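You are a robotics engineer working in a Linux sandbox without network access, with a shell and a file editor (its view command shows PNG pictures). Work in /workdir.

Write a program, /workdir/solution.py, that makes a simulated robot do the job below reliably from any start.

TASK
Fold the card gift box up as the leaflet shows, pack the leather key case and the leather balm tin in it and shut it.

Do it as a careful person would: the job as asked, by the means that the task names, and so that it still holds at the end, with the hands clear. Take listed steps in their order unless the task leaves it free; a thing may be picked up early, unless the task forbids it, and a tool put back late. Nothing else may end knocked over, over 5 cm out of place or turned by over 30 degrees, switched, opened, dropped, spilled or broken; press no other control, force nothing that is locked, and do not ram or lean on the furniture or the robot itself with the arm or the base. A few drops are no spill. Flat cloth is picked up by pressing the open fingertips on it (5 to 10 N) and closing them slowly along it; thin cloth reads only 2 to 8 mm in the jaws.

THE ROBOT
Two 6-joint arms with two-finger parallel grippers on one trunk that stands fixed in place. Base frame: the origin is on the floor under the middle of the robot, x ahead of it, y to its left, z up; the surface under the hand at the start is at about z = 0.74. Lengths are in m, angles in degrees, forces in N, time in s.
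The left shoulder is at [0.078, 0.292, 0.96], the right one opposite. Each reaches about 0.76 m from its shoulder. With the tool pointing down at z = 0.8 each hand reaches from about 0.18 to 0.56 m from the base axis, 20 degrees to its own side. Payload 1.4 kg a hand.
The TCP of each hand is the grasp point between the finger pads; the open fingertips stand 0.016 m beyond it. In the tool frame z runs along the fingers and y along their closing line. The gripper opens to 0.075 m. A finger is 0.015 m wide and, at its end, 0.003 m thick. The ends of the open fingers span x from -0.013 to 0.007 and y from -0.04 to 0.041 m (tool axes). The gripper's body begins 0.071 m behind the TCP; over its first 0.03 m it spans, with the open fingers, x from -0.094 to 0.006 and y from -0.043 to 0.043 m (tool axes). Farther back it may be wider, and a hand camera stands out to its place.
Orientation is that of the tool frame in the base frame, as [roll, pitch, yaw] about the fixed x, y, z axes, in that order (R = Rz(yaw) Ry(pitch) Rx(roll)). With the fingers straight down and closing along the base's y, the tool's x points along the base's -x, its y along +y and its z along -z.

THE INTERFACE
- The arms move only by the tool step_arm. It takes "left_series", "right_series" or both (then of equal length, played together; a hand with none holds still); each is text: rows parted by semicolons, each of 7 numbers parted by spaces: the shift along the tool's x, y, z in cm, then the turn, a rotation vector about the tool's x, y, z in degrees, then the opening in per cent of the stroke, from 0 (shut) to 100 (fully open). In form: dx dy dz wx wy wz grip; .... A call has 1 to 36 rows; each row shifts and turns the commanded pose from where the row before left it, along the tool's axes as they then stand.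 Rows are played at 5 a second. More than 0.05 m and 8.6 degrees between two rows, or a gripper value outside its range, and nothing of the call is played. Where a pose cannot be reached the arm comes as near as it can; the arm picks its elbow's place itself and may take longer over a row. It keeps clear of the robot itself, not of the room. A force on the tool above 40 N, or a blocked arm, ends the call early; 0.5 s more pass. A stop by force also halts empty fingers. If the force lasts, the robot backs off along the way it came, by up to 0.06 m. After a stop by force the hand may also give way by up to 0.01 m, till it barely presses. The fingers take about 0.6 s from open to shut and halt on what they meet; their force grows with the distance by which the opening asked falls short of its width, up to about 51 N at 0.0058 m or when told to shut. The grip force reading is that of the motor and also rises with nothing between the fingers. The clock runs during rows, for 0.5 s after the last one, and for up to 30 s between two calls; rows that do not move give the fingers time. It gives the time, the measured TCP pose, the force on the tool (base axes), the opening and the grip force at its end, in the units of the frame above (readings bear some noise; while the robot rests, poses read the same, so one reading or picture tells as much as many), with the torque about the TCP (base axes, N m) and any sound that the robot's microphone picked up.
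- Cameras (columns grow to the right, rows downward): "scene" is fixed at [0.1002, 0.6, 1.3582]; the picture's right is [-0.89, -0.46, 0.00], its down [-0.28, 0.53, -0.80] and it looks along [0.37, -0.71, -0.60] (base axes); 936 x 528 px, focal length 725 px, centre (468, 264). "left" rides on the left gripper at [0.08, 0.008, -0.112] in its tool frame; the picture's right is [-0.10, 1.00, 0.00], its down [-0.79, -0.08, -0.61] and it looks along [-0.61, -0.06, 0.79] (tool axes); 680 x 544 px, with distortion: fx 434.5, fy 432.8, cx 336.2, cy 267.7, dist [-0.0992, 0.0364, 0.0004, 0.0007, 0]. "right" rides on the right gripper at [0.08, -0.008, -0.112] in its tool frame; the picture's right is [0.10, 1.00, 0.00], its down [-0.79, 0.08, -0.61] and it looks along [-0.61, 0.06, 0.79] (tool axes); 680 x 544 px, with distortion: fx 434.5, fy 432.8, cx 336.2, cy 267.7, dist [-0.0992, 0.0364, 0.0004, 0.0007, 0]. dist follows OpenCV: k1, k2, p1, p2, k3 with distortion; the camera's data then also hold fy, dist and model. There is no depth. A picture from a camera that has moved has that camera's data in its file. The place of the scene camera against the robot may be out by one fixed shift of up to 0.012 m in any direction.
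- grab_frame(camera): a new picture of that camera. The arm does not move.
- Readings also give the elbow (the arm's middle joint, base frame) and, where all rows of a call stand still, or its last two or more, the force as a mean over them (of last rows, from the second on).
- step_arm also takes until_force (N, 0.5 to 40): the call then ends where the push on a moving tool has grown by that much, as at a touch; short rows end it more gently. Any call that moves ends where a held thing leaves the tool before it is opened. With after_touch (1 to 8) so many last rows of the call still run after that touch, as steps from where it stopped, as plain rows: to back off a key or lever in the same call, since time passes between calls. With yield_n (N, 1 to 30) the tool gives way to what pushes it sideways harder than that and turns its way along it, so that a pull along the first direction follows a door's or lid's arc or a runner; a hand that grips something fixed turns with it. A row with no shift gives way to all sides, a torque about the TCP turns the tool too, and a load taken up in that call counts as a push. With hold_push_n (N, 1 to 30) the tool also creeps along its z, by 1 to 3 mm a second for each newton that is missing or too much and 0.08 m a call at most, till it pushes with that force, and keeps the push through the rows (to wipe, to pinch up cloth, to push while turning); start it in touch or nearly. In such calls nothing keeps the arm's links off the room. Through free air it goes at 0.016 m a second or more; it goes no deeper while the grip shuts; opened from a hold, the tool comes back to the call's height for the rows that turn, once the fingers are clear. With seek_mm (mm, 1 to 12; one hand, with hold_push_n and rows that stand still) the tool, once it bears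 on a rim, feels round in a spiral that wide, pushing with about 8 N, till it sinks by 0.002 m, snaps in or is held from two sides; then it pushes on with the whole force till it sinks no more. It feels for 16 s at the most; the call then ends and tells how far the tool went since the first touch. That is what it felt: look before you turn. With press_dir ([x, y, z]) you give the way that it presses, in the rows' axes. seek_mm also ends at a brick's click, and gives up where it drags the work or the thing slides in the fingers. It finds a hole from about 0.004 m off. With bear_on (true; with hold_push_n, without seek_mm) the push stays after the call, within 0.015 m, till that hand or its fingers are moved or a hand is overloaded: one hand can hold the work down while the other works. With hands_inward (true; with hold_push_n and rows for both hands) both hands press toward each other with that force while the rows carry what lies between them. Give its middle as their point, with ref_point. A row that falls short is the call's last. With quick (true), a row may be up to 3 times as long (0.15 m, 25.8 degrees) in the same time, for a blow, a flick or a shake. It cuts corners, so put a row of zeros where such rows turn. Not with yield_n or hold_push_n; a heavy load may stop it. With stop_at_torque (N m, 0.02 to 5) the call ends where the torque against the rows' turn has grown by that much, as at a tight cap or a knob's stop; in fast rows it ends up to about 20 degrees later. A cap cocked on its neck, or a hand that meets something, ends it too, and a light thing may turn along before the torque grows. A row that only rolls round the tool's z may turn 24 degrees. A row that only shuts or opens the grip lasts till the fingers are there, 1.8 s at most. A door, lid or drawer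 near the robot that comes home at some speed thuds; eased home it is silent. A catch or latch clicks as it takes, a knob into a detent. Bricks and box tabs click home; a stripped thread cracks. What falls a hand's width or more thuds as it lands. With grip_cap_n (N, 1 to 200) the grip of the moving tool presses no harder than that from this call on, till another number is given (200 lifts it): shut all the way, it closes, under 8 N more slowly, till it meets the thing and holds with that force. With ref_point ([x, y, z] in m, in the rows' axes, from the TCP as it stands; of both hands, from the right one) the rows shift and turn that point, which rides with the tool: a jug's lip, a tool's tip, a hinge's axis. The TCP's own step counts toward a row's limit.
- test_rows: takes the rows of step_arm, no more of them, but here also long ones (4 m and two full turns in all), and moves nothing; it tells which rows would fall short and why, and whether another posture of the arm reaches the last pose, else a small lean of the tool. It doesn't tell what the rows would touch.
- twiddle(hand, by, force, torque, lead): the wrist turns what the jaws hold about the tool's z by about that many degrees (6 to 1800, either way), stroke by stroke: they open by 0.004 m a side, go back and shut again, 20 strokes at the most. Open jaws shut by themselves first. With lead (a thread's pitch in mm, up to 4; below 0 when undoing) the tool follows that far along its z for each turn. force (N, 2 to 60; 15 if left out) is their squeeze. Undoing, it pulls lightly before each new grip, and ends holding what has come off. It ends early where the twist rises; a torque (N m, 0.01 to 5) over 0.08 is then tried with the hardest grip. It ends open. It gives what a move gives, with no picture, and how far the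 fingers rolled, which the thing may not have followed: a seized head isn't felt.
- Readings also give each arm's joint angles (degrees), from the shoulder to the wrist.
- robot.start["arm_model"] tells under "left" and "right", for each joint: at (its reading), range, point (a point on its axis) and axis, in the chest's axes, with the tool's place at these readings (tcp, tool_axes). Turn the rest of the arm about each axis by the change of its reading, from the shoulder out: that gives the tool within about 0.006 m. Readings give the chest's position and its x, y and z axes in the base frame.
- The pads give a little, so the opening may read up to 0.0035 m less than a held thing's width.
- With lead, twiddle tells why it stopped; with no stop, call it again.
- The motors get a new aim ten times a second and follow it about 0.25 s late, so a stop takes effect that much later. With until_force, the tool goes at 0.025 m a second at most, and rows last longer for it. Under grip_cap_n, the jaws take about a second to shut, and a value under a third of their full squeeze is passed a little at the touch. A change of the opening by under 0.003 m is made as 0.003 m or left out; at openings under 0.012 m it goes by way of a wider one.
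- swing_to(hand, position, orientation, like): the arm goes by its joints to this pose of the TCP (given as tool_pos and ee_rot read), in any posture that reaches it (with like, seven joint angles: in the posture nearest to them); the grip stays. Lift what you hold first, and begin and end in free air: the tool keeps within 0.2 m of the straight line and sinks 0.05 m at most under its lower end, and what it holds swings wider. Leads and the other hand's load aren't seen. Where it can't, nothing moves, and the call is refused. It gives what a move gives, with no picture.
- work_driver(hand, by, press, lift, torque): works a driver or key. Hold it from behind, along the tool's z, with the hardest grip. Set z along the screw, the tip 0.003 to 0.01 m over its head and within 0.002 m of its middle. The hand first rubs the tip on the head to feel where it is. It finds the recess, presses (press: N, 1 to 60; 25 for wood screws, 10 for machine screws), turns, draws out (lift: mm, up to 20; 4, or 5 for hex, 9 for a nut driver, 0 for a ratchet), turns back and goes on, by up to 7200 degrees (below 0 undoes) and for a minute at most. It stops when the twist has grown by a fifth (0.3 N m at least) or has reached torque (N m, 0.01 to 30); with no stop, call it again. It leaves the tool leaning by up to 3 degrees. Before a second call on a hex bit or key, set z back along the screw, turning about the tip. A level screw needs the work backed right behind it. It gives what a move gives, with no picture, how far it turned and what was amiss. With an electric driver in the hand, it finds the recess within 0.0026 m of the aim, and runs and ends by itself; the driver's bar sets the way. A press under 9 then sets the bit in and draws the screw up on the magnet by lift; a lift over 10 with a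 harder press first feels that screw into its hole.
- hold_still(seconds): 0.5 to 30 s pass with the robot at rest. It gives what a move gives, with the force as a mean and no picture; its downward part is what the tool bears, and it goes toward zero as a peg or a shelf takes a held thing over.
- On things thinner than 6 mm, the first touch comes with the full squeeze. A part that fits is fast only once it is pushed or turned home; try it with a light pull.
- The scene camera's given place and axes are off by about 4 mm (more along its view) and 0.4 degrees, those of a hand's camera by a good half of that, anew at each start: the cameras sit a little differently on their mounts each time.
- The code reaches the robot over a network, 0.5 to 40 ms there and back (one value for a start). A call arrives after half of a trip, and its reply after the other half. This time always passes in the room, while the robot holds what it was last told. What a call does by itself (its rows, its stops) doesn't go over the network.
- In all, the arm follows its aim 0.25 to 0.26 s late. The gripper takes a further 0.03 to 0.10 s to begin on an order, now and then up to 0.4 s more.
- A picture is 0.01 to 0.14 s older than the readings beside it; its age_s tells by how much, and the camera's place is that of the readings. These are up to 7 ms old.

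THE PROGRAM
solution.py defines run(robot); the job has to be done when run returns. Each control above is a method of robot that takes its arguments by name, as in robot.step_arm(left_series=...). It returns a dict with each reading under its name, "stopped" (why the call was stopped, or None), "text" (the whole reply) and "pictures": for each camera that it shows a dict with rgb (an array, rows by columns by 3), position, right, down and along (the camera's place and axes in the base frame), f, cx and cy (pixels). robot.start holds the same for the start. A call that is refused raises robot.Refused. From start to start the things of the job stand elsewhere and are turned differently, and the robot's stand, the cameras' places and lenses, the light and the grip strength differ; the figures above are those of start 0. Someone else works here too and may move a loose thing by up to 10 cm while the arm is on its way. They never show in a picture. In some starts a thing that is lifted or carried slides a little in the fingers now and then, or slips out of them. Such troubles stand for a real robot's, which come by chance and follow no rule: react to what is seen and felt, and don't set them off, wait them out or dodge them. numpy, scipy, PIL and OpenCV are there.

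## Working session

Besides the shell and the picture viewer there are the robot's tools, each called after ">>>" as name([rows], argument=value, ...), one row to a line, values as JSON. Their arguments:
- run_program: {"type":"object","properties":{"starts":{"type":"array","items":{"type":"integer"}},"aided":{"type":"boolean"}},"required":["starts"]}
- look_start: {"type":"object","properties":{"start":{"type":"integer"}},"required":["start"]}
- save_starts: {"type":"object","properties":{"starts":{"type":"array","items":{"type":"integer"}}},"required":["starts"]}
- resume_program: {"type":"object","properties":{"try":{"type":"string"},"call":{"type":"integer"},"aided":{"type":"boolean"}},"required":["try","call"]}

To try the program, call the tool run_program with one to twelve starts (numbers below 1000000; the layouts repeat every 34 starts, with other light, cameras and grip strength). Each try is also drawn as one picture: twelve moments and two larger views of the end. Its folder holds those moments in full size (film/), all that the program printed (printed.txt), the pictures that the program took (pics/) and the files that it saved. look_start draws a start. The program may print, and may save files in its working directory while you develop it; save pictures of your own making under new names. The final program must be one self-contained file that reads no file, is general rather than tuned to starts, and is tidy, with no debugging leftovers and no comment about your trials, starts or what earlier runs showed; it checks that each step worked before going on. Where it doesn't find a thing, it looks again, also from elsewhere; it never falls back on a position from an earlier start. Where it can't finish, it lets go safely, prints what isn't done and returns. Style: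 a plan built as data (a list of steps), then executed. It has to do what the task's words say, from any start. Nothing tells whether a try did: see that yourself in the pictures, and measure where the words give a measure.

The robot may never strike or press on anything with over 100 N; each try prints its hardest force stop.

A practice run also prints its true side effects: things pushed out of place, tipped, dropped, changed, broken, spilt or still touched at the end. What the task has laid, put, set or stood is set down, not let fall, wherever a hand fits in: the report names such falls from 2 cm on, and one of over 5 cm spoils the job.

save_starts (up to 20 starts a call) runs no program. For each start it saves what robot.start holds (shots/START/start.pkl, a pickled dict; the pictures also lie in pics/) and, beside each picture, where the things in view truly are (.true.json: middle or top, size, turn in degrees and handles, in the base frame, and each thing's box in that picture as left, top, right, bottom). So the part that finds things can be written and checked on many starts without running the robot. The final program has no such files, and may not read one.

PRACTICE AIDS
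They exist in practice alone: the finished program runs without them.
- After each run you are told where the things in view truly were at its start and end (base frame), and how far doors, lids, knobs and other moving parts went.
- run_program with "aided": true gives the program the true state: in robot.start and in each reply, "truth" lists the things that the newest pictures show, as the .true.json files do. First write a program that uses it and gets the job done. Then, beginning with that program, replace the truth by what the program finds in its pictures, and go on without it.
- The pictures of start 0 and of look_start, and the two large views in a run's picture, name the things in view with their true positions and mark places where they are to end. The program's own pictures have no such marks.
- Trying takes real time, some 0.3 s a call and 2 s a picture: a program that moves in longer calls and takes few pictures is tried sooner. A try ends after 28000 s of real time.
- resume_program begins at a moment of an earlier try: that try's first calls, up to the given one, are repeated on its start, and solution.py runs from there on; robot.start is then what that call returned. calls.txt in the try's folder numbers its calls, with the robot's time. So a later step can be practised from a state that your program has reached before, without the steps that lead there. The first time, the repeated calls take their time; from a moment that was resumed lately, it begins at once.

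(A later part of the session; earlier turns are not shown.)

```bash
cd /workdir; cat src/a_geo.py src/b_arm.py
```

```text
"""Folds the card gift box, packs the key case and the balm tin in it and shuts it.

Lengths are in mm, angles in degrees, forces in N. Poses are 4 x 4 matrices; the pose
of a hand is that of the point between its fingertips, with the tool's axes.
"""
import re
from collections import namedtuple

import cv2
import numpy as np
from numpy.linalg import inv, norm
from scipy.spatial import cKDTree

TABLE = 740.0
X, Y, Z = np.eye(3)


class Failure(Exception):
    """A step that could not be done."""


# ---------------------------------------------------------------- geometry

def sin(degrees):
    return np.sin(np.radians(degrees))


def cos(degrees):
    return np.cos(np.radians(degrees))


def bearing(x, y):
    return np.degrees(np.arctan2(y, x))


def wrap(degrees):
    return (degrees + 180) % 360 - 180


def ramp(values, low, high):
    return np.clip((values - low) / (high - low), 0, 1)


def unit(v):
    v = np.asarray(v, float)
    return v / (norm(v, axis=-1, keepdims=True) + 1e-12)


def pose(point, axes=None):
    T = np.eye(4)
    T[:3, 3] = point
    if axes is not None:
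        T[:3, :3] = axes
    return T


def shift(x=0.0, y=0.0, z=0.0):
    return pose((x, y, z))


def twist(v):
    """The pose for a shift and a rotation vector."""
    return pose(v[:3], cv2.Rodrigues(np.radians(np.asarray(v[3:6], float)))[0])


def untwist(T):
    R = T[:3, :3]
    axis = np.array([R[2, 1] - R[1, 2], R[0, 2] - R[2, 0], R[1, 0] - R[0, 1]])
    if np.trace(R) < -0.9:
        return np.r_[T[:3, 3], np.degrees(cv2.Rodrigues(R)[0].ravel())]
    return np.r_[T[:3, 3], unit(axis) * bearing(np.trace(R) - 1, norm(axis))]


def turn(axis, degrees, about=(0, 0, 0)):
    R = cv2.Rodrigues(np.radians(degrees) * np.asarray(axis, float))[0]
    return pose(about - R @ about, R)


def carry(T, points):
    return np.asarray(points, float) @ T[:3, :3].T + T[:3, 3]


def blend(A, B, share):
    step = untwist(inv(A) @ B)
    return A @ twist(step * share)


def apart(A, B):
    step = untwist(inv(A) @ B)
    return norm(step[:3]), norm(step[3:])


def on_table(x, y, yaw=0.0, height=0.0):
    return shift(x, y, TABLE + height) @ turn(Z, yaw)


def yaw_of(T):
    return bearing(T[0, 0], T[1, 0])


def hand_pose(tip, heading, dip=0.0, roll=0.0):
    """Fingers down at tip, the camera toward heading; dip lowers the camera, roll leans the hand to its own +y."""
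    return pose(tip) @ turn(Z, heading) @ turn(X, 180 + roll) @ turn(Y, -dip)


def block(xs, ys, zs):
    return np.array([(x, y, z) for x in xs for y in ys for z in zs], float)


# ---------------------------------------------------------------- the arms

SIGN = {'left': 1.0, 'right': -1.0}
UPPER_ARM, FOREARM, FOREARM_BEND, WRIST = 264.0, 252.2, 13.76, 73.9
TIP_BEYOND_TCP = 15.0
WRIST_IN_HAND = np.array([-43.9, 0.0, -166.4 - TIP_BEYOND_TCP])
LIMITS = np.array([[-148, 173], [-88, 118], [2, 175], [-88, 88], [2, 178], [-118, 118]], float)
STROKE = 75.0
LINK_MASSES = [(1, (0, 0, 132), 1.2), (2, (-50, 0, 120), 1.0), (3, (0, 0, 60), 0.45),
               (4, (0, 0, 20), 0.4), (5, (0, 0, 80), 0.6)]
STIFFNESS = np.array([80, 80, 80, 15, 10, 10.0])            # of the joints' servos, N m / rad
LAG = np.array([0.25, 0.5, 0.35, 0.24, 0.26, 0.24])         # by which friction holds a joint back
SAG = np.array([0, 0.048, 0.025, 0.71, 0, 0])               # unread bend under gravity, degrees / N m
SLACK = np.array([-0.14, -0.02, -0.01, -0.025, -0.04, -0.04])
FLAW_SPREAD = np.array([1, 1, 1, 4, 1, 4, .5, .5, .5, .25, .25, .25, 15, 15, 4])

Aim = namedtuple('Aim', 'pose gap push')


def shoulder(side):
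    return np.array([60.0, 300.0 * SIGN[side], 960.0])


def link_poses(side, q):
    s = SIGN[side]
    steps = [pose(shoulder(side)) @ turn(Z, -s * q[0]),
             shift(20) @ turn(Y, q[1]),
             shift(z=UPPER_ARM) @ turn(Y, q[2]),
             shift(-FOREARM * sin(FOREARM_BEND), 0, FOREARM * cos(FOREARM_BEND)) @ turn(Y, q[3]),
             shift(z=WRIST) @ turn(X, -s * (q[4] - 90)),
             turn(Z, -s * q[5]),
             pose(-WRIST_IN_HAND)]
    links = steps[:1]
    for step in steps[1:]:
        links.append(links[-1] @ step)
    return links


def solve_joints(side, T):
    """The joint angles for a pose of the hand, and the reach that is left over."""
    s = SIGN[side]
    w = carry(T, WRIST_IN_HAND) - shoulder(side)
    azimuth = bearing(w[0], w[1])
    R = (turn(Z, -azimuth) @ T)[:3, :3]
    pitch = bearing(R[2, 2], R[0, 2]) % 360
    lean = np.degrees(np.arcsin(np.clip(-R[1, 2], -1, 1)))
    out, up = np.hypot(w[0], w[1]) - 20 - WRIST * sin(pitch), w[2] - WRIST * cos(pitch)
    span = np.hypot(out, up)
    bend = np.degrees(np.arccos(np.clip((span**2 - UPPER_ARM**2 - FOREARM**2) / (2 * UPPER_ARM * FOREARM), -1, 1)))
    lift = bearing(up, out) - bearing(UPPER_ARM + FOREARM * cos(bend), FOREARM * sin(bend))
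    elbow = bend + FOREARM_BEND
    q = np.array([-s * azimuth, lift, elbow, pitch - lift - elbow, 90 - s * lean, -s * bearing(R[1, 1], R[1, 0])])
    return q, UPPER_ARM + FOREARM - 4 - span


def sag(side, q):
    links = link_poses(side, q)
    torque = [sum(0.00981 * mass * (carry(links[k], middle) - links[j][:3, 3]) @ links[0][:3, 0]
                  for k, middle, mass in LINK_MASSES if k >= j) for j in range(6)]
    return SAG * torque


def lens_mount(side):
    s = SIGN[side]
    right, along = np.array([-0.0971 * s, 0.9953, 0.0011]), np.array([-0.6099, -0.0594 * s, 0.7902])
    u, _, v = np.linalg.svd(np.array([right, np.cross(along, right), along]).T)
    return pose([79.0, 7.9 * s, -112.2 - TIP_BEYOND_TCP], u @ v)


def read_pose(reply, side):
    roll, pitch, yaw = reply[side + '_ee_rot']
    return (pose(np.array(reply[side + '_tool_pos']) * 1000) @ turn(Z, yaw) @ turn(Y, pitch) @ turn(X, roll)
            @ shift(z=TIP_BEYOND_TCP))


class Arm:
    """One arm: what it reads, what it was told, and how it differs from its readings.

    flaws holds the offsets of the six joints, the fingertips, the camera's turn and the shoulder.
    """

    def __init__(self, side, reply):
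        self.side = side
        self.flaws, self.lens = np.zeros(15), np.zeros(3)
        self.q = solve_joints(side, read_pose(reply, side))[0]
        self.slack, self.trim = np.zeros(6), np.zeros(6)
        self.asked_gap = STROKE
        self.note(reply)
        self.give_way()

    def note(self, reply):
        self.read = read_pose(reply, self.side)
        q = solve_joints(self.side, self.read)[0]
        self.slack = np.clip(self.slack + (q - self.q) / 0.3, -1, 1)
        self.q = q
        self.force = np.array(reply.get(self.side + '_mean force', reply[self.side + '_ft_force']))
        self.gap = reply[self.side + '_finger_gap'] * 1000
        self.squeeze = reply[self.side + '_grip_force']

    def give_way(self):
        """Takes the place where the arm has stopped for its aim."""
        self.told, self.goal, self.lead = self.read, self.q, np.zeros(6)
        self.aim = Aim(self.pose_at(self.q), self.asked_gap, np.zeros(6))

    def pose_at(self, q, bend=None, flaws=None):
        flaws = self.flaws if flaws is None else flaws
        bend = sag(self.side, q) if bend is None else bend
        return pose(flaws[12:]) @ link_poses(self.side, q + flaws[:6] + bend)[-1] @ pose(flaws[6:9] + 1.6 * X)

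    @property
    def bend(self):
        return sag(self.side, self.q) + SLACK * self.slack

    @property
    def pose(self):
        return self.pose_at(self.q, self.bend)

    def mount(self, flaws=None):
        flaws = self.flaws if flaws is None else flaws
        return pose(self.lens) @ lens_mount(self.side) @ twist(np.r_[0, 0, 0, flaws[9:12]])

    def joints_for(self, T):
        """The readings at which the hand truly has this pose, and the margin to the arm's limits."""
        q, reach = solve_joints(self.side, pose(-self.flaws[12:]) @ T @ pose(-self.flaws[6:9] - 1.6 * X))
        q = q - self.flaws[:6] - sag(self.side, q)
        return q, min(reach, (q - LIMITS[:, 0]).min(), (LIMITS[:, 1] - q).min())

    def tell(self, aim):
        """The pose to command, so that the soft joints reach the aim and exert its push."""
        q = self.joints_for(aim.pose)[0]
        self.lead = np.clip(self.lead + (q - self.goal) / 0.1, -1, 1)
        self.trim = self.trim * np.exp(-np.abs(q - self.goal).max() / 25)
        self.goal, self.aim, self.asked_gap = q, aim, aim.gap
        links, s = link_poses(self.side, q), SIGN[self.side]
        axes = [-s * links[0][:3, 2], links[1][:3, 1], links[2][:3, 1], links[3][:3, 1],
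                -s * links[4][:3, 0], -s * links[5][:3, 2]]
        torque = np.array([axis @ (np.cross(links[6][:3, 3] - link[:3, 3], aim.push[:3]) + aim.push[3:])
                           for axis, link in zip(axes, links)]) / 1000
        told = q + LAG * self.lead + self.trim + np.degrees(torque / STIFFNESS)
        self.told = link_poses(self.side, np.clip(told, LIMITS[:, 0] + 0.5, LIMITS[:, 1] - 0.5))[-1]
        return self.told


class Way:
    """The aims that one hand is to go through, one to a row, built leg by leg."""

    def __init__(self, arm):
        self.arm, self.aims, self.last = arm, [], arm.aim

    def add(self, T=None, gap=None, push=None):
        """push is a force in the base frame, with or without a torque (N mm) about the fingertips."""
        push = self.last.push if push is None else np.r_[push, 0, 0, 0][:6]
        self.last = Aim(self.last.pose if T is None else T, self.last.gap if gap is None else gap, push)
        self.aims.append(self.last)
        return self

    def to(self, T=None, gap=None, push=None, step=30.0, swivel=7.0, rows=1):
        """Goes straight to a pose, while the push changes evenly."""
        start, T = self.last, self.last.pose if T is None else T
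        push = start.push if push is None else np.r_[push, 0, 0, 0][:6]
        length, angle = apart(start.pose, T)
        rows = int(np.ceil(max(length / step, angle / swivel, rows)))
        for share in np.arange(1, rows + 1) / rows:
            self.add(blend(start.pose, T, share), gap, start.push + (push - start.push) * share)
        return self

    def by(self, offset, **how):
        return self.to(pose(offset) @ self.last.pose, **how)

    def swing(self, T, gap=None):
        """Goes to a pose by the joints."""
        start, end = self.arm.joints_for(self.last.pose)[0], self.arm.joints_for(T)[0]
        length, angle = apart(self.last.pose, T)
        rows = int(np.ceil(max(np.abs(end - start).max() / 7, length / 38, angle / 7.5, 1)))
        for share in np.arange(1, rows) / rows:
            self.add(self.arm.pose_at(start + (end - start) * share), gap, (0, 0, 0))
        return self.add(T, gap, (0, 0, 0))

    def wait(self, rows, gap=None):
        return self.to(gap=gap, rows=rows)


class Rig:
    """The robot with its two arms."""

    def __init__(self, robot):
        self.robot = robot
        self.arms = {side: Arm(side, robot.start) for side in SIGN}
        self.left, self.right = self.arms['left'], self.arms['right']
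        self.heard = ''

    def note(self, reply):
        self.heard += reply['text']
        for arm in self.arms.values():
            arm.note(reply)

    def play(self, *ways, carry_on=False, **options):
        """Plays the ways together. Returns why the robot stopped early, if it did.

        With carry_on it goes on where the fingers only lost touch with the card.
        """
        ways = {way.arm.side: way for way in ways}
        at = {side: arm.told for side, arm in self.arms.items()}
        stops = []
        for i in range(max(len(way.aims) for way in ways.values())):
            for way in ways.values():
                if i < len(way.aims):
                    way.arm.tell(way.aims[i])
            stops.append({side: (arm.told, arm.asked_gap) for side, arm in self.arms.items()})
        moving = list(ways)
        for _ in range(8):
            stopped, done = self.send(at, stops, moving, options)
            if not (stopped and carry_on and 'held thing' in stopped):
                break
            at, moving = {side: arm.read for side, arm in self.arms.items()}, list(SIGN)
            stops = [stops[done]] * 2 + stops[done:]
        if stopped:
            for arm in self.arms.values():
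                arm.give_way()
        return stopped

    def send(self, at, stops, sides, options):
        """Sends the rows from one commanded pose through the stops. Returns why and at which stop it ended early."""
        rows, owners = {side: [] for side in sides}, []
        for i, stop in enumerate(stops):
            legs = {side: [T @ shift(z=-TIP_BEYOND_TCP) for T in (at[side], stop[side][0])] for side in sides}
            parts = int(np.ceil(max(max(length / 47, angle / 8.3, 1e-9)
                                    for length, angle in (apart(*leg) for leg in legs.values()))))
            for side, leg in legs.items():
                poses = [blend(*leg, k / parts) for k in range(parts + 1)]
                for A, B in zip(poses, poses[1:]):
                    row = np.r_[untwist(inv(A) @ B) * [.1, .1, .1, 1, 1, 1], np.clip(stop[side][1] / STROKE * 100, 0, 100)]
                    rows[side].append(' '.join('%.4f' % v for v in row))
            owners += [i] * parts
            at = {side: stop[side][0] for side in sides}
        cuts = np.linspace(0, len(owners), int(np.ceil(len(owners) / 36)) + 1).astype(int)
        for first, last in zip(cuts, cuts[1:]):
            reply = self.robot.step_arm(**{side + '_series': '; '.join(rows[side][first:last]) for side in sides}, **options)
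            self.note(reply)
            stopped = reply['stopped'] or ('out of reach' if 'out of reach' in reply['text'] else None)
            if stopped:
                row = re.search(r'row (\d+)', stopped)
                return stopped, owners[min(first + int(row[1]), last) - 1 if row else last - 1]
        return None, len(stops)

    def settle(self, *arms, within=1.0):
        """In free air: takes up what the hands still lack of their aims."""
        for _ in range(3):
            off = [arm for arm in arms if apart(arm.pose, arm.aim.pose)[0] > within]
            if not off:
                break
            for arm in off:
                lack = arm.goal - arm.q
                back = (lack * arm.lead < 0) & (np.abs(lack) > 0.08)
                arm.lead = np.where(back, np.sign(lack), arm.lead)
                arm.trim = arm.trim + np.clip(lack, -1.5, 1.5) * np.where(back, 0.5, 0.9)
            self.play(*[Way(arm).wait(2) for arm in off])

    def rest(self, seconds):
        self.note(self.robot.hold_still(seconds=seconds))

    def picture(self, camera):
        return self.robot.grab_frame(camera=camera)['pictures'][camera]
```

```bash
cd /workdir; cat src/c_box.py src/d_see.py
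```

```text
# ---------------------------------------------------------------- the box

# The box's frame lies in the middle of the base's card, with y toward the lid.
# A panel hangs on its parent by a hinge; out is the way from the hinge over the flat panel.
Panel = namedtuple('Panel', 'parent hinge out outline')
CARD = 3.0


def both_halves(half):
    return half + [(-x, y) for x, y in half[::-1]]


PANELS = {
    'base': Panel(None, None, None, both_halves([(86.5, -66.5), (86.5, 66.5)])),
    'front': Panel('base', (0, -66.5), (0, -1), both_halves([(88, -117.5), (88, -66.5)])),
    'top': Panel('front', (0, -117.5), (0, -1), both_halves([(84.3, -124.5), (84.3, -121), (88, -121), (88, -117.5)])),
    'inner': Panel('top', (0, -124.5), (0, -1), both_halves(
        [(30.5, -175.8), (32, -178.7), (64.5, -178.7), (66, -175.8), (81.2, -175.8), (84.1, -124.5)])),
    'back': Panel('base', (0, 66.5), (0, 1), both_halves([(87, 66.5), (87, 118)])),
    'lid': Panel('back', (0, 118), (0, 1), both_halves([(83, 118), (83, 240.5)])),
    'flap': Panel('lid', (0, 240.5), (0, 1), both_halves([(77.5, 240.5), (65.5, 283.5)])),
}
for _mark, _s in (('+', 1), ('-', -1)):
    for _name, _parent, _hinge, _out, _outline in (
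            ('side', 'base', (86.5, 0), (1, 0), [(86.5, -65.5), (138, -65.5), (138, 64), (86.5, 64)]),
            ('front ear', 'side' + _mark, (113, -63.5), (0, -1),
             [(90.4, -125.3), (126, -125.3), (136.2, -106), (136.2, -63.5), (90.4, -63.5)]),
            ('back ear', 'side' + _mark, (113, 63.5), (0, 1),
             [(90.5, 63.5), (136.2, 63.5), (136.2, 102), (126, 121), (90.5, 121)]),
            ('wing', 'lid', (82.5, 195), (1, 0),
             [(82.5, 124), (88, 124.8), (94.2, 127.2), (100.3, 132.1), (107.5, 140.1), (116.5, 153.7),
              (125.4, 170), (125.4, 218), (82.5, 233)])):
        PANELS[_name + _mark] = Panel(_parent, (_hinge[0] * _s, _hinge[1]), (_out[0] * _s, _out[1]),
                                      [(x * _s, y) for x, y in _outline][::_s])
OUTLINES = {name: np.c_[panel.outline, np.zeros(len(panel.outline))] for name, panel in PANELS.items()}


class Box:
    """Where the box lies, how far each of its creases is bent, and which panel rests on the table."""

    def __init__(self, place, angles=None, resting='base'):
        self.place, self.resting = place, resting
        self.angles = dict.fromkeys(list(PANELS)[1:], 0.0) | (angles or {})

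    def at(self, place, resting=None):
        return Box(place, self.angles, resting or self.resting)

    def bent(self, angles):
        return Box(self.place, self.angles | angles, self.resting)

    def panels(self):
        poses = {'base': np.eye(4)}
        for name, angle in self.angles.items():
            parent, hinge, out, _ = PANELS[name]
            poses[name] = poses[parent] @ turn((out[1], -out[0], 0), angle, np.array([*hinge, 0.0]))
        ground = self.place @ inv(poses[self.resting])
        return {name: ground @ T for name, T in poses.items()}

    def outlines(self):
        return [carry(T, OUTLINES[name]) for name, T in self.panels().items()]

    def corners(self):
        return np.vstack(self.outlines())

    @property
    def tilt(self):
        return self.angles['back'] if self.resting == 'back' else 0.0

    def crease(self, name):
        """A frame on the crease, fixed to the parent: x along it, y out over the flat panel, z up from it."""
        parent, hinge, out, _ = PANELS[name]
        return self.panels()[parent] @ shift(*hinge) @ turn(Z, bearing(*out) - 90)


def box_at(x, y, yaw):
    return on_table(x, y, yaw, CARD / 2)


# ---------------------------------------------------------------- seeing

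FINGER = np.array([(x, y, z) for x0, x1, thick, z in ((-5, 5, 2.3, 0), (-9, 6, 2.6, -3), (-30, 6, 6.3, -27),
                                                      (-75, 6, 22, -70), (-94, 6, 22, -86))
                   for x in (x0, x1) for y in (0, thick)], float)
FINGER_EDGES = [((5.7, 2.3, -2.7), (6.2, 6.35, -27.2), 14), ((4.7, 0.6, -0.2), (4.7, 2.0, -0.2), 8),
                ((2.7, 0, -0.2), (-4.3, 0, -0.2), 6), ((-9.2, 0, -3.2), (-24.1, 0, -22.2), 14)]
SLOTS = [[(x0, -64), (x0, -59.4), (x1, -59.4), (x1, -64)] for x0, x1 in ((29.5, 66), (-66, -29.5))]


def hand_parts(side, gap):
    """Convex parts that make up a hand: the fingers, the body, the wrist, the camera's arm and the camera."""
    finger, y = FINGER + (0, gap / 2, 0), 8 * SIGN[side]
    return [finger, finger * (1, -1, 1), block((-94, 6), (-43, 43), (-116, -86)),
            block((-75, -13), (-31, 31), (-215, -116)), block((0, 85), (y - 9, y + 9), (-143, -127)),
            block((68, 100), (y - 15, y + 15), (-149, -115))]


def arm_parts(side, hand, gap):
    """Convex parts that make up an arm, in the base frame."""
    links = link_poses(side, solve_joints(side, hand)[0])
    return [carry(hand, part) for part in hand_parts(side, gap)] + [
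        carry(links[1], block((-45, 45), (-45, 45), (-40, 300))), carry(links[2], block((-95, -5), (-40, 40), (0, 270))),
        carry(links[3], block((-45, 45), (-40, 40), (-30, 110)))]


def filled(part):
    """A convex part's corners and points between them."""
    first, second = np.triu_indices(len(part), 1)
    return np.vstack([part] + [part[first] + share * (part[second] - part[first]) for share in (.25, .5, .75)])


class View:
    """A picture, the pose of its camera, and a mask of what the robot hides in it.

    redness counts from the tint of the table's wood; pale is 1 where something less red shows, such as card.
    """

    def __init__(self, picture, camera=None):
        self.rgb = picture['rgb']
        self.focal = np.array([picture['f'], picture.get('fy', picture['f'])])
        self.centre = np.array([picture['cx'], picture['cy']]) - 0.5
        self.distortion = np.array(picture.get('dist', np.zeros(5)), float)
        if camera is None:
            u, _, v = np.linalg.svd(np.array([picture[axis] for axis in ('right', 'down', 'along')], float).T)
            camera = pose(np.array(picture['position']) * 1000, u @ v)
        self.camera = camera
        self.hidden = np.zeros(self.rgb.shape[:2], np.uint8)
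        red, self.light, _ = cv2.split(cv2.GaussianBlur(self.rgb.astype(np.float32), (0, 0), 0.8))
        tint = cv2.GaussianBlur(np.log((red + 3) / (self.light + 3)), (0, 0), 0.8)
        counts, tints = np.histogram(tint[self.light > 22], 31, (0.24, 0.55))
        self.redness = tint - tints[np.convolve(counts, (1, 2, 3, 2, 1), 'same').argmax()] - 0.005
        self.pale = ramp(-self.redness, 0.08, 0.2)

    def project(self, points, camera=None):
        seen = carry(inv(self.camera if camera is None else camera), points)
        flat = seen[..., :2] / np.maximum(seen[..., 2:], 1.0)
        r2 = np.minimum((flat**2).sum(-1, keepdims=True), 2.0)
        k1, k2 = self.distortion[:2]
        return flat * (1 + k1 * r2 + k2 * r2**2) * self.focal + self.centre

    def rays(self, pixels):
        bent = flat = (np.asarray(pixels, float) - self.centre) / self.focal
        k1, k2 = self.distortion[:2]
        for _ in range(6):
            r2 = np.minimum((flat**2).sum(-1, keepdims=True), 2.0)
            flat = bent / (1 + k1 * r2 + k2 * r2**2)
        return unit(np.concatenate([flat, np.ones_like(flat[..., :1])], -1) @ self.camera[:3, :3].T)

    def at(self, image, points):
        """What a layer of the picture holds where these points show; NaN where they don't."""
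        pixels = self.project(points)
        shown = (sample(self.hidden, pixels, 1) == 0) & (carry(inv(self.camera), points)[..., 2] > 40)
        return np.where(shown, sample(image, pixels), np.nan)

    def hide(self, parts, margin):
        mask = np.zeros_like(self.hidden)
        for part in parts:
            points = filled(part)
            ahead = points[carry(inv(self.camera), points)[:, 2] > 15]
            if len(ahead) > 2:
                cv2.fillConvexPoly(mask, cv2.convexHull(self.project(ahead).clip(-5000, 5000).astype(np.int32)), 1)
        self.hidden |= cv2.dilate(mask, np.ones((2 * margin + 1,) * 2, np.uint8))


def sample(image, pixels, outside=None):
    pixels = pixels.astype(np.float32)
    if outside is None:
        return cv2.remap(image, pixels[..., 0], pixels[..., 1], cv2.INTER_LINEAR, borderMode=cv2.BORDER_REPLICATE)
    return cv2.remap(image, pixels[..., 0], pixels[..., 1], cv2.INTER_NEAREST, borderValue=outside)


def nearest_edges(image, hidden, pixels, normals, reach, falling, least):
    """Looks along each normal for an edge; where falling is set, only for one from bright to dark."""
    steps = np.arange(-reach - 2, reach + 3)
    line = pixels[:, None] + steps[None, :, None] * normals[:, None]
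    values, masked = sample(image, line), sample(hidden, line, 1)[:, 1:-1] > 0
    slope = values[:, :-2] - values[:, 2:]
    slope = np.where(falling[:, None], slope, np.abs(slope))
    peak = (slope[:, 1:-1] >= slope[:, :-2]) & (slope[:, 1:-1] > slope[:, 2:]) & ~masked[:, 1:-1]
    score = np.where(peak, np.minimum(slope[:, 1:-1], 2.5 * least[:, None]) * (1 - 0.5 * np.abs(steps[2:-2]) / reach), 0)
    row, best = np.arange(len(pixels)), score.argmax(1) + 1
    a, b, c = slope[row, best - 1], slope[row, best], slope[row, best + 1]
    offset = steps[1:-1][best] + 0.5 * (a - c) / np.minimum(a - 2 * b + c, -1e-6)
    return offset, (score.max(1) > 0) & (b > least) & ~masked[:, reach + 1]


def outline_points(outline, spacing=4.0):
    """Points along a polygon that runs counterclockwise, and their outward normals."""
    corners, points, normals = np.array(outline, float), [], []
    for a, b in zip(corners, np.roll(corners, -1, 0)):
        length, along = norm(b - a), unit(b - a)
        if length >= 4:
            for run in np.linspace(1.5, length - 1.5, max(2, int(length / spacing))):
                points.append([*(a + along * run), 0])
                normals.append([along[1], -along[0], 0])
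    return np.array(points), np.array(normals)


def rim_points():
    rims = [(name, panel.outline) for name, panel in PANELS.items()] + [('base', slot) for slot in SLOTS]
    found = [outline_points(outline) for _, outline in rims]
    owner = np.concatenate([[list(PANELS).index(name)] * len(points) for (name, _), (points, _) in zip(rims, found)])
    in_slot = np.arange(len(owner)) >= sum(len(points) for points, _ in found[:len(PANELS)])
    return np.vstack([points for points, _ in found]), np.vstack([normals for _, normals in found]), owner, in_slot


RIM, RIM_NORMAL, RIM_OWNER, IN_SLOT = rim_points()
HULLS = [outline_points(cv2.convexHull(np.float32(panel.outline))[:, 0], 1000) for panel in PANELS.values()]


def ranges_to_card(box, origin, rays):
    """How far each ray goes to each panel."""
    ranges = []
    for T, (points, normals) in zip(box.panels().values(), HULLS):
        start, ways = carry(inv(T), origin), rays @ T[:3, :3]
        nearest = np.full(len(rays), np.inf)
        for face in (-CARD / 2, CARD / 2):
            far = (face - start[2]) / np.where(np.abs(ways[:, 2]) < 1e-6, 1e-6, ways[:, 2])
            inside = ((start + far[:, None] * ways) @ normals.T < (points * normals).sum(1)).all(1) & (far > 0)
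            nearest = np.where(inside, np.minimum(nearest, far), nearest)
        ranges.append(nearest)
    return np.array(ranges)


Edges = namedtuple('Edges', 'owner local pixels normals bare')


def place_points(box, owner, local):
    T = np.array(list(box.panels().values()))[owner]
    return np.einsum('nij,nj->ni', T[:, :3, :3], local) + T[:, :3, 3]


def visible_edges(view, box, camera, clear=2.0):
    """The box's outlines as a camera would see them; bare marks those with no card behind them."""
    eye = camera[:3, 3]
    eyes = np.array([carry(inv(T), eye) for T in box.panels().values()])[RIM_OWNER] - RIM
    rim_shows = ((eyes * RIM_NORMAL).sum(1) > 0) & ~IN_SLOT
    level = np.sign(eyes[:, 2:]) * np.where(rim_shows, -1, 1)[:, None] * Z
    local = RIM + level * CARD / 2
    along = np.cross(Z, RIM_NORMAL)
    across = unit(np.cross(eyes, along))
    across *= np.sign((across * (RIM_NORMAL + level * ~IN_SLOT[:, None])).sum(1, keepdims=True))
    points = place_points(box, RIM_OWNER, local)
    distance = norm(points - eye, axis=1)
    beside = place_points(box, RIM_OWNER, local + across * (clear * distance / view.focal[0])[:, None])
    ranges = ranges_to_card(box, eye, unit(beside - eye))
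    ranges[RIM_OWNER, np.arange(len(RIM))] = np.inf
    behind = ranges.min(0) - distance
    pixels = view.project(points, camera)
    tangents = view.project(place_points(box, RIM_OWNER, local + along), camera) - pixels
    normals = unit(tangents[:, ::-1] * (1, -1))
    normals *= np.sign((normals * (view.project(beside, camera) - pixels)).sum(1, keepdims=True))
    shown = (behind > 14) & (sample(view.hidden, pixels[None], 1)[0] == 0) & (carry(inv(camera), points)[:, 2] > 40)
    return Edges(RIM_OWNER[shown], local[shown], pixels[shown], normals[shown], np.isinf(behind[shown]))


Fit = namedtuple('Fit', 'box camera share scatter')


def fit_box(view, box, place_spread, camera_spread, angle_spreads, reaches):
    """Moves the box, its creases and the camera, each within its spread, till the box's edges meet the picture's.

    share tells how many of the edges that should show were met; scatter is the covariance of
    the box's place (3), the camera's (6) and the creases.
    """
    names = list(angle_spreads)
    spread = np.array([place_spread[0]] * 2 + [place_spread[1]] + [camera_spread[0]] * 3 + [camera_spread[1]] * 3
                      + list(angle_spreads.values()), float)

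    def state(x):
        place = box.place @ shift(x[0], x[1]) @ turn(Z, x[2])
        return (box.at(place).bent({name: box.angles[name] + by for name, by in zip(names, x[9:])}),
                view.camera @ twist(x[3:9]))

    x, image = np.zeros(len(spread)), view.light / max(np.percentile(view.light, 85), 20)
    for reach in reaches:
        now, camera = state(x)
        edges = visible_edges(view, now, camera, 2.0 if reach < 6 else 8.0)
        if len(edges.owner) < 30:
            return Fit(box, view.camera, 0.0, np.diag(spread**2))
        offset, found = nearest_edges(image, view.hidden, edges.pixels, edges.normals, reach, edges.bare,
                                      np.where(edges.bare, 0.1, 0.04))
        slopes = []
        for step in np.eye(len(x)) * 0.01:
            moved, eye = state(x + step)
            pixels = view.project(place_points(moved, edges.owner, edges.local), eye)
            slopes.append(((pixels - edges.pixels) * edges.normals).sum(1) / 0.01)
        slopes, change = np.array(slopes).T, np.zeros(len(x))
        trust = found * np.where(edges.bare, 1.0, 0.25) / (0.4 * reach)**2
        for tight in (0.6, 0.6, 0.3, 0.2, 0.2, 0.2):
            weight = trust / (1 + ((offset - slopes @ change) / (reach * tight))**2)
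            normal = slopes.T @ (slopes * weight[:, None]) + np.diag(spread**-2)
            change = np.linalg.solve(normal, slopes.T @ (weight * offset) - x / spread**2)
        x = x + change
    met = found & (np.abs(offset - slopes @ change) < 1.5)
    return Fit(*state(x), met[edges.bare].sum() / max(edges.bare.sum(), 60), inv(normal))


def lens_offset(view, side, gap):
    """How far the camera sits off its given place, from where the fingers show. None if they don't show."""
    points, along = [], []
    for mirror in ((1, 1, 1), (1, -1, 1)):
        for a, b, count in FINGER_EDGES:
            points += list((np.linspace(a, b, count) + (0, gap / 2, 0)) * mirror)
            along += [unit(np.subtract(b, a)) * mirror] * count
    points, along = np.array(points), np.array(along)
    middles = np.outer(np.sign(points[:, 1]), (0, gap / 2 + 1, 0)) - 15 * Z
    image = -0.7 * np.log(cv2.GaussianBlur(view.rgb[..., 0].astype(np.float32), (0, 0), 0.8) + 25)
    moved, everywhere = np.zeros(3), np.ones(len(points), bool)
    for reach in (28, 16, 8, 4, 3):
        camera = pose(moved) @ lens_mount(side)
        pixels = view.project(points, camera)
        normals = unit((view.project(points + 0.1 * along, camera) - pixels)[:, ::-1] * (1, -1))
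        normals *= np.sign((normals * (pixels - view.project(middles, camera))).sum(1, keepdims=True))
        offset, found = nearest_edges(image, np.zeros_like(view.hidden), pixels, normals, reach, everywhere,
                                      0.12 * everywhere)
        if found.sum() < 20:
            return None
        slopes = np.array([((view.project(points - 0.01 * step, camera) - pixels) * normals).sum(1) / 0.01
                           for step in np.eye(3)]).T
        change = np.zeros(3)
        for tight in (0.6, 0.6, 0.2, 0.2, 0.2, 0.2):
            weight = found / (1 + ((offset - slopes @ change) / (reach * tight))**2)
            change = np.linalg.solve(slopes.T @ (slopes * weight[:, None]) + np.eye(3) * (reach / 50)**2,
                                     slopes.T @ (weight * offset))
        moved = moved + change
    return moved
```

```bash
cd /workdir; cat src/e_find.py src/f_job.py
```

```text
# ---------------------------------------------------------------- finding things

THINGS = {'key case': (100.0, 48.0, 20.0), 'balm tin': (52.0, 52.0, 21.0)}
LEAFLET_WIDTH, LEAFLET_LEAN = 430.0, 30.0

# The table's near and left edges, and the middle of the leaflet's lower edge with x pointing away from the robot.
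Table = namedtuple('Table', 'near left leaflet')


def plan_points(pitch, height=0.0):
    x, y = np.meshgrid(np.arange(60, 860, pitch), np.arange(-600, 660, pitch))
    return np.dstack([x, y, np.full_like(x, TABLE + height, float)])


def pale_plan(views, points):
    """The table seen from above: 1 where it is pale, -1 on wood, 0 where the views don't tell."""
    layers = np.array([view.at(view.pale, points) for view in views]) * 2 - 1
    return np.nansum(layers, 0) / np.maximum(np.isfinite(layers).sum(0), 1)


def best_match(layers, points, pattern, yaws, allowed=True):
    """Where, and turned how, the layers of a plan agree best with the weights that pattern(x, y) gives."""
    pitch, (radius, weights) = points[0, 1, 0] - points[0, 0, 0], pattern
    x, y = np.meshgrid(*[np.arange(-(radius // pitch), radius // pitch + 1) * pitch] * 2)
    best = (-np.inf, None)
    for yaw in yaws:
        kernels = weights(x * cos(yaw) + y * sin(yaw), y * cos(yaw) - x * sin(yaw))
        score = sum(cv2.filter2D(np.nan_to_num(layer).astype(np.float32), -1, kernel.astype(np.float32),
                                 borderType=cv2.BORDER_CONSTANT) for layer, kernel in zip(layers, kernels))
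        score = np.where(allowed, score, -np.inf)
        spot = np.unravel_index(score.argmax(), score.shape)
        if score[spot] > best[0]:
            best = (score[spot], on_table(*points[spot][:2], yaw))
    return best


def mean_over(region):
    return region / max(region.sum(), 1)


def beyond_blank(x, y):
    """How far points of the box's frame lie outside the flat blank; below 0 inside."""
    blank = np.zeros((800, 800), np.uint8)
    for outline in OUTLINES.values():
        cv2.fillPoly(blank, [np.int32(outline[:, :2] + 400)], 1)
    blank = cv2.morphologyEx(blank, cv2.MORPH_CLOSE, np.ones((7, 7), np.uint8))
    depth = cv2.distanceTransform(1 - blank, cv2.DIST_L2, 3) - cv2.distanceTransform(blank, cv2.DIST_L2, 3)
    return sample(depth, np.dstack([x, y]) + 400)


def blank_weights(x, y):
    beyond = beyond_blank(x, y)
    return [mean_over(beyond < 0) + mean_over((beyond < 0) & (beyond > -30)) - 2 * mean_over((beyond > 0) & (beyond < 30))]


def leaflet_weights(x, y):
    face = (x > 0) & (x < 50) & (abs(y) < LEAFLET_WIDTH / 2)
    return [mean_over(face) - mean_over((x > -35) & (x < 12) & (abs(y) < LEAFLET_WIDTH / 2 + 45) & ~face)]


def case_weights(x, y):
    from_seam = np.maximum(abs(x) - 45, abs(y) - 18.5)
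    return [0.35 * (mean_over(from_seam < -3) - mean_over(abs(from_seam - 28) < 4)),
            0.65 * (mean_over(abs(from_seam) < 1.6) - mean_over(abs(abs(from_seam) - 6) < 2))]


def tin_weights(x, y):
    radius = np.hypot(x, y)
    return [0.6 * (mean_over(radius < 21.5) - mean_over((radius > 23) & (radius < 33))),
            0.4 * (mean_over(radius < 26) - mean_over((radius > 28) & (radius < 36)))]


def find_blank(views):
    """The flat blank, roughly, from cameras that may look some degrees off. None if it doesn't show."""
    points = plan_points(6)
    plan = pale_plan(views, points)
    score, place = best_match([plan], points, (330, blank_weights), range(0, 360, 6))
    if score < 1.0:
        return None
    ends = [Box(place @ shift(z=CARD / 2) @ turn(Z, flip, np.array([0, 52, 0.0]))) for flip in (0, 180)]
    return max(ends, key=lambda box: sum(fit_box(view, box, (0.01, 0.01), (15, 5), {}, FAR_SEARCH).share**2
                                         for view in views))


def find_table(views, blank):
    """The table's edges and the leaflet, with the flat blank left out. None if they don't show."""
    points = plan_points(4)
    plan = pale_plan(views, points) * (beyond_blank(*carry(inv(blank.place), points)[..., :2].transpose(2, 0, 1)) > 22)
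    x, y = points[0, :, 0], points[:, 0, 1]
    near = x[np.cumsum(plan[abs(y) < 380].sum(0) * (x < 480)).argmax()]
    left = y[np.cumsum(-plan[:, (x > near + 30) & (x < near + 300)].sum(1) - 0.1).argmax()]
    allowed = (points[..., 0] > near + 250) & (abs(points[..., 1]) < 350)
    score, leaflet = best_match([plan], points, (270, leaflet_weights), range(-24, 25, 2), allowed)
    return Table(near, left, leaflet) if score > 0.9 else None


def find_thing(view, name, table, height=0.0):
    """The key case or the tin in a picture, and how well it matches, from 0 to 1."""
    points = plan_points(2, THINGS[name][2] + height)
    allowed = (points[..., 0] > table.near) & (points[..., 1] < table.left) & (to_leaflet(table, points) > 15)
    if name == 'balm tin':
        layers = [view.at(layer, points) for layer in (ramp(-view.redness, 0.45, 0.65), view.pale)]
        return best_match(layers, points, (40, tin_weights), [0], allowed)
    bright = cv2.morphologyEx(np.log(view.light + 3), cv2.MORPH_TOPHAT, np.ones((11, 11), np.uint8))
    layers = [view.at(layer, points) for layer in (ramp(view.redness, 0.04, 0.2), ramp(bright, 0.1, 0.5))]
    rough = yaw_of(best_match(layers, points, (92, case_weights), range(0, 180, 6), allowed)[1])
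    return best_match(layers, points, (92, case_weights), rough + np.arange(-3, 4, 1.5), allowed)


def to_leaflet(table, points):
    """How far points lie from the leaflet; below 0 behind its face."""
    x, y, z = np.moveaxis(carry(inv(table.leaflet), points), -1, 0)
    ahead, beside = z * sin(LEAFLET_LEAN) - x * cos(LEAFLET_LEAN), abs(y) - LEAFLET_WIDTH / 2 - 25
    return np.where(beside > 0, np.hypot(np.maximum(ahead, 0), beside), ahead)


class Silhouette:
    """Rates a box by how well it covers what is pale on the table, and no wood, in a picture."""

    SCALE = 4

    def __init__(self, view, table, tin):
        rows, columns = np.array(view.hidden.shape) // self.SCALE
        pixels = (np.dstack(np.meshgrid(np.arange(columns), np.arange(rows))) + 0.5) * self.SCALE - 0.5
        rays, eye = view.rays(pixels), view.camera[:3, 3]
        ground = eye + rays * ((TABLE - eye[2]) / np.minimum(rays[..., 2], -0.02))[..., None]
        on_wood = ((ground[..., 0] > table.near + 12) & (ground[..., 1] < table.left - 15) & (ground[..., 1] > -560)
                   & (carry(inv(table.leaflet), ground)[..., 0] < -15)
                   & (norm(np.cross(carry(tin, 10 * Z) - eye, rays), axis=-1) > 40))
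        pale = cv2.resize(view.pale, (columns, rows), interpolation=cv2.INTER_AREA)
        self.view, self.votes = view, np.float32((pale * on_wood - (1 - pale)) * (sample(view.hidden, pixels, 1) == 0))

    def cover(self, box):
        mask, outlines = np.zeros(self.votes.shape, np.uint8), box.outlines()
        pixels = ((self.view.project(np.vstack(outlines)) + 0.5) / self.SCALE - 0.5).clip(-2000, 2000)
        for polygon in np.split(np.int32(pixels * 16), np.cumsum([len(outline) for outline in outlines])[:-1]):
            cv2.fillPoly(mask, [polygon], 1, shift=4)
        return mask

    def score(self, box):
        return float((self.votes * self.cover(box)).sum())

    def misfit(self, box):
        """The share of the box, and of what is pale, that lies well off the other."""
        cover = self.cover(box) > 0
        wrong = np.uint8(np.where(cover, self.votes < -0.5, self.votes > 0.5))
        return cv2.erode(wrong, np.ones((3, 3), np.uint8)).sum() / max((self.votes > 0.5).sum(), 1500)


def rim_score(view, box):
    """How much of the box's outlines that should show meets an edge in the picture."""
    edges = visible_edges(view, box, view.camera)
    if not len(edges.owner):
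        return 0.0
    least = np.full(len(edges.owner), 0.12)
    offset, found = nearest_edges(np.log(view.light + 8), view.hidden, edges.pixels, edges.normals, 8, least < 0, least)
    return (found * np.exp(-(offset / 5)**2) - 0.25).sum()


def track_box(view, silhouette, box, place_spread, angle_spreads):
    """Searches about the box as it was known, within the spreads, for the one that the picture shows."""
    names, rng = list(angle_spreads), np.random.default_rng(0)
    spread = np.array([place_spread[0], *place_spread, *angle_spreads.values()], float)
    middle = carry(inv(box.place), box.corners().mean(0)) * (1, 1, 0)

    def state(x):
        x = x * spread
        return box.at(box.place @ shift(x[0], x[1]) @ turn(Z, x[2], middle)).bent(
            {name: max(box.angles[name] + by, 0) for name, by in zip(names, x[3:])})

    def merit(x):
        return silhouette.score(state(x)) - 12 * np.log1p(x**2).sum()

    best, scatter = np.zeros(len(spread)), np.eye(len(spread)) * 3
    for _ in range(10):
        tries = np.vstack([best, rng.multivariate_normal(best, scatter, 70)])
        tries = tries[np.argsort([-merit(x) for x in tries])[:12]]
        scatter = 0.25 * scatter + 0.75 * (tries - best).T @ (tries - best) / len(tries)
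        best = tries[:6].mean(0)
    for k in range(3, len(spread)):
        tries = [best + np.eye(len(spread))[k] * by / spread[k]
                 for by in np.arange(-(3 * spread[k] // 4), 3 * spread[k] // 4 + 1) * 4]
        best = max(tries, key=lambda x: merit(x) + 3 * rim_score(view, state(x)))
    return fit_box(view, state(best), (3, 1), (0.7, 0.2), dict.fromkeys(names, 3.0), (12, 8, 5, 3, 3))


# ---------------------------------------------------------------- the workplace

PLATE = (np.array([-100, -470, 780]), np.array([130, 470, 880]))      # under the robot's shoulders
LEAFLET_LEAN = 30.0
FAR_SEARCH, NEAR_SEARCH = (50, 40, 30, 20, 12, 8, 5, 3, 3), (20, 12, 8, 5, 3, 3)


def fit_flaws(arms, sights, place):
    """Finds the arms' flaws and the blank's place from the hand cameras' fits to the flat blank."""
    def placed(x):
        return place @ shift(x[-3], x[-2]) @ turn(Z, x[-1])

    def misses(x):
        parts = []
        for arm, q, bend, camera, whiten in sights:
            flaws = x[15 * arms.index(arm):][:15]
            parts.append(whiten @ untwist(inv(placed(x) @ camera) @ arm.pose_at(q, bend, flaws) @ arm.mount(flaws)))
        return np.r_[np.ravel(parts), x / np.r_[np.tile(FLAW_SPREAD, len(arms)), PLACE_SPREAD]]

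    x = np.zeros(15 * len(arms) + 3)
    miss = misses(x)
    slopes = np.array([(misses(step) - miss) / 1e-3 for step in np.eye(len(x)) * 1e-3]).T
    for round_ in range(6):
        weight = np.ones(len(miss)) if round_ < 2 else 1 / np.sqrt(1 + (miss / 2.5)**2)
        x = x - np.linalg.lstsq(slopes * weight[:, None], miss * weight, rcond=None)[0]
        miss = misses(x)
    for i, arm in enumerate(arms):
        arm.flaws = x[15 * i:][:15]
    return placed(x), np.sqrt(np.mean(miss[:-len(x)]**2))


PLACE_SPREAD = np.array([15, 15, 3.0])


def between_arms(left, right):
    """How much room is left between the arms, with the hands at these poses."""
    clouds = []
    for side, T in (('left', left), ('right', right)):
        parts = arm_parts(side, T, 20)
        clouds.append([np.vstack(parts[:2]), np.vstack([filled(part) for part in parts[2:6]]),
                       np.vstack([filled(part) for part in parts[6:]])])
    needed = ((15, 20, 40), (20, 25, 45), (40, 45, 45))
    return min(cKDTree(ours).query(theirs)[0].min() - needed[i][k]
               for i, ours in enumerate(clouds[0]) for k, theirs in enumerate(clouds[1]))


class Bench:
    """The robot at its table, with what it knows of the things on it."""

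    def __init__(self, robot):
        self.rig = Rig(robot)
        self.left, self.right = self.rig.left, self.rig.right
        self.box = None
        self.leaflet_x, self.table_x = None, None

    def other(self, arm):
        return self.right if arm is self.left else self.left

    def room(self, arm, T, gap=STROKE):
        """How much room, in mm or degrees, a pose leaves to the arm's limits, the robot, the table and the leaflet."""
        q, margin = arm.joints_for(T)
        if margin < 0:
            return margin
        parts = arm_parts(arm.side, T, gap)
        points = np.vstack([filled(part) for part in parts[2:6]] + parts[:2] + parts[7:])
        read = carry(link_poses(arm.side, q)[-1] @ inv(T), points)
        plate = norm(np.maximum(np.maximum(PLATE[0] - read, read - PLATE[1]), 0), axis=1).min() - 34
        off = read - shoulder(arm.side)
        plate = min(plate, np.hypot(norm(off[:, :2], axis=1), np.maximum(off[:, 2] - 40, 0) * 1.5).min() - 85)
        leaflet = ((self.leaflet_x - points[:, 0]) * cos(LEAFLET_LEAN)
                   + (points[:, 2] - TABLE) * sin(LEAFLET_LEAN)).min() - 10
        return min(2 * margin, plate, leaflet, np.vstack(parts[2:])[:, 2].min() - TABLE - 6)

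    def choose(self, arm, options, poses_for, beside=(), enough=12.0):
        """The first option whose poses leave enough room, else the one that leaves the most.

        beside lists poses that the other hand takes meanwhile.
        """
        best, most = None, -np.inf
        for option in options:
            least = np.inf
            for T in poses_for(option):
                least = min(least, self.room(arm, T))
                for U in beside:
                    if least > most:
                        least = min(least, between_arms(*((T, U) if arm is self.left else (U, T))))
                if least <= most:
                    break
            if least > most:
                best, most = option, least
            if most >= enough:
                break
        if most < 0:
            raise Failure('the %s hand cannot reach there' % arm.side)
        return best

    def park(self, *arms):
        self.rig.play(*[self.travel(arm, hand_pose((230, 450 * SIGN[arm.side], 950), 180 + 40 * SIGN[arm.side]))
                        for arm in arms])

    def over(self, arm, T, height):
        """The pose lifted to a height above the table, and drawn in or out as far as the reach asks."""
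        rise = max(TABLE + height - T[2, 3], 0)
        inward = unit((shoulder(arm.side) - T[:3, 3]) * (1, 1, 0))
        poses = [pose(rise * (Z + share * inward)) @ T for share in (0, 0.15, -0.15, 0.3, -0.3, 0.5)]
        return max(poses, key=lambda U: min(self.room(arm, U), 10))

    def travel(self, arm, T, gap=None):
        """A way that rises, swings over what stands on the table and comes down on T."""
        way, height = Way(arm), max(100, self.box.corners()[:, 2].max() - TABLE + 35) if self.box else 150
        way.to(self.over(arm, way.last.pose, height), push=(0, 0, 0))
        return way.swing(self.over(arm, T, height), gap).to(T)

    def view(self, arm):
        view = View(self.rig.picture(arm.side), arm.pose @ arm.mount())
        own = hand_parts(arm.side, arm.gap)[:3] + [block((9,), (-62, 62), (-105, -80))]
        view.hide([carry(arm.pose, part) for part in own], 12)
        other = self.other(arm)
        view.hide(arm_parts(other.side, other.pose, other.gap), 15)
        return view

    def survey_poses(self, arm, count=8):
        """Poses as unlike as can be from which the hand's camera sees the blank."""
        rng, middle, found = np.random.default_rng(1), carry(self.box.place, (0, 30, 0)), []
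        home = bearing(*(shoulder(arm.side) - middle)[:2])
        for _ in range(1500):
            T = hand_pose((0, 0, 0), home + rng.uniform(-110, 110), rng.uniform(-30, 35), rng.uniform(-35, 35))
            sight = carry(T, (0, 0, 0)) + T[:3, :3] @ (-0.4, 0, 0.92)
            if sight[2] > -0.55:
                continue
            T = shift(z=TABLE + rng.uniform(85, 140)) @ T
            eye = (T @ lens_mount(arm.side))[:3, 3]
            spot = eye + sight * (TABLE - eye[2]) / sight[2]
            T = shift(*(middle - spot)[:2] + rng.uniform(-60, 60, 2)) @ T
            if self.room(arm, T) > 25:
                found.append(T)
            if len(found) == 50:
                break
        if len(found) < count:
            raise Failure('the %s hand cannot look at the blank' % arm.side)
        joints = np.array([arm.joints_for(T)[0] for T in found])
        scaled, picks = joints / joints.std(0), [int(joints[:, 5].argmin())]
        while len(picks) < count:
            picks.append(int(norm(scaled[:, None] - scaled[picks], axis=2).min(1).argmax()))
        return [found[i] for i in sorted(picks, key=lambda i: joints[i, 5])]

    def calibrate(self):
        """Looks at the flat blank from many sides, to learn where the hands truly are."""
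        sights, model_doubt = [], np.diag([0.5] * 3 + [0.1] * 3)**2
        for arm in (self.left, self.right):
            pictures = []
            for T in self.survey_poses(arm):
                self.rig.play(Way(arm).swing(T, STROKE).wait(2))
                view = self.view(arm)
                pictures.append(view.rgb)
                fit = fit_box(view, self.box, (0.01, 0.01), (15, 5), {}, FAR_SEARCH)
                if fit.share > 0.7:
                    whiten = inv(np.linalg.cholesky(fit.scatter[3:9, 3:9] + model_doubt))
                    sights.append((arm, arm.q, arm.bend, inv(self.box.place) @ fit.camera, whiten))
            view.rgb = np.percentile(pictures, 85, axis=0)
            lens = lens_offset(view, arm.side, arm.gap)
            arm.lens = np.zeros(3) if lens is None else lens
            self.park(arm)
        place, self.calibration_miss = fit_flaws([self.left, self.right], sights, self.box.place)
        self.box = Box(place)
        for arm in (self.left, self.right):
            arm.aim = arm.aim._replace(pose=arm.pose_at(arm.goal))

    def look(self, arm, creases=None, spread=(8, 3)):
        """Finds the box, and the named creases within their spreads, in a hand's picture."""
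        fit = fit_box(self.view(arm), self.box, spread, (0.7, 0.2), creases or {}, FAR_SEARCH[2:])
        self.box = fit.box
        return fit
```

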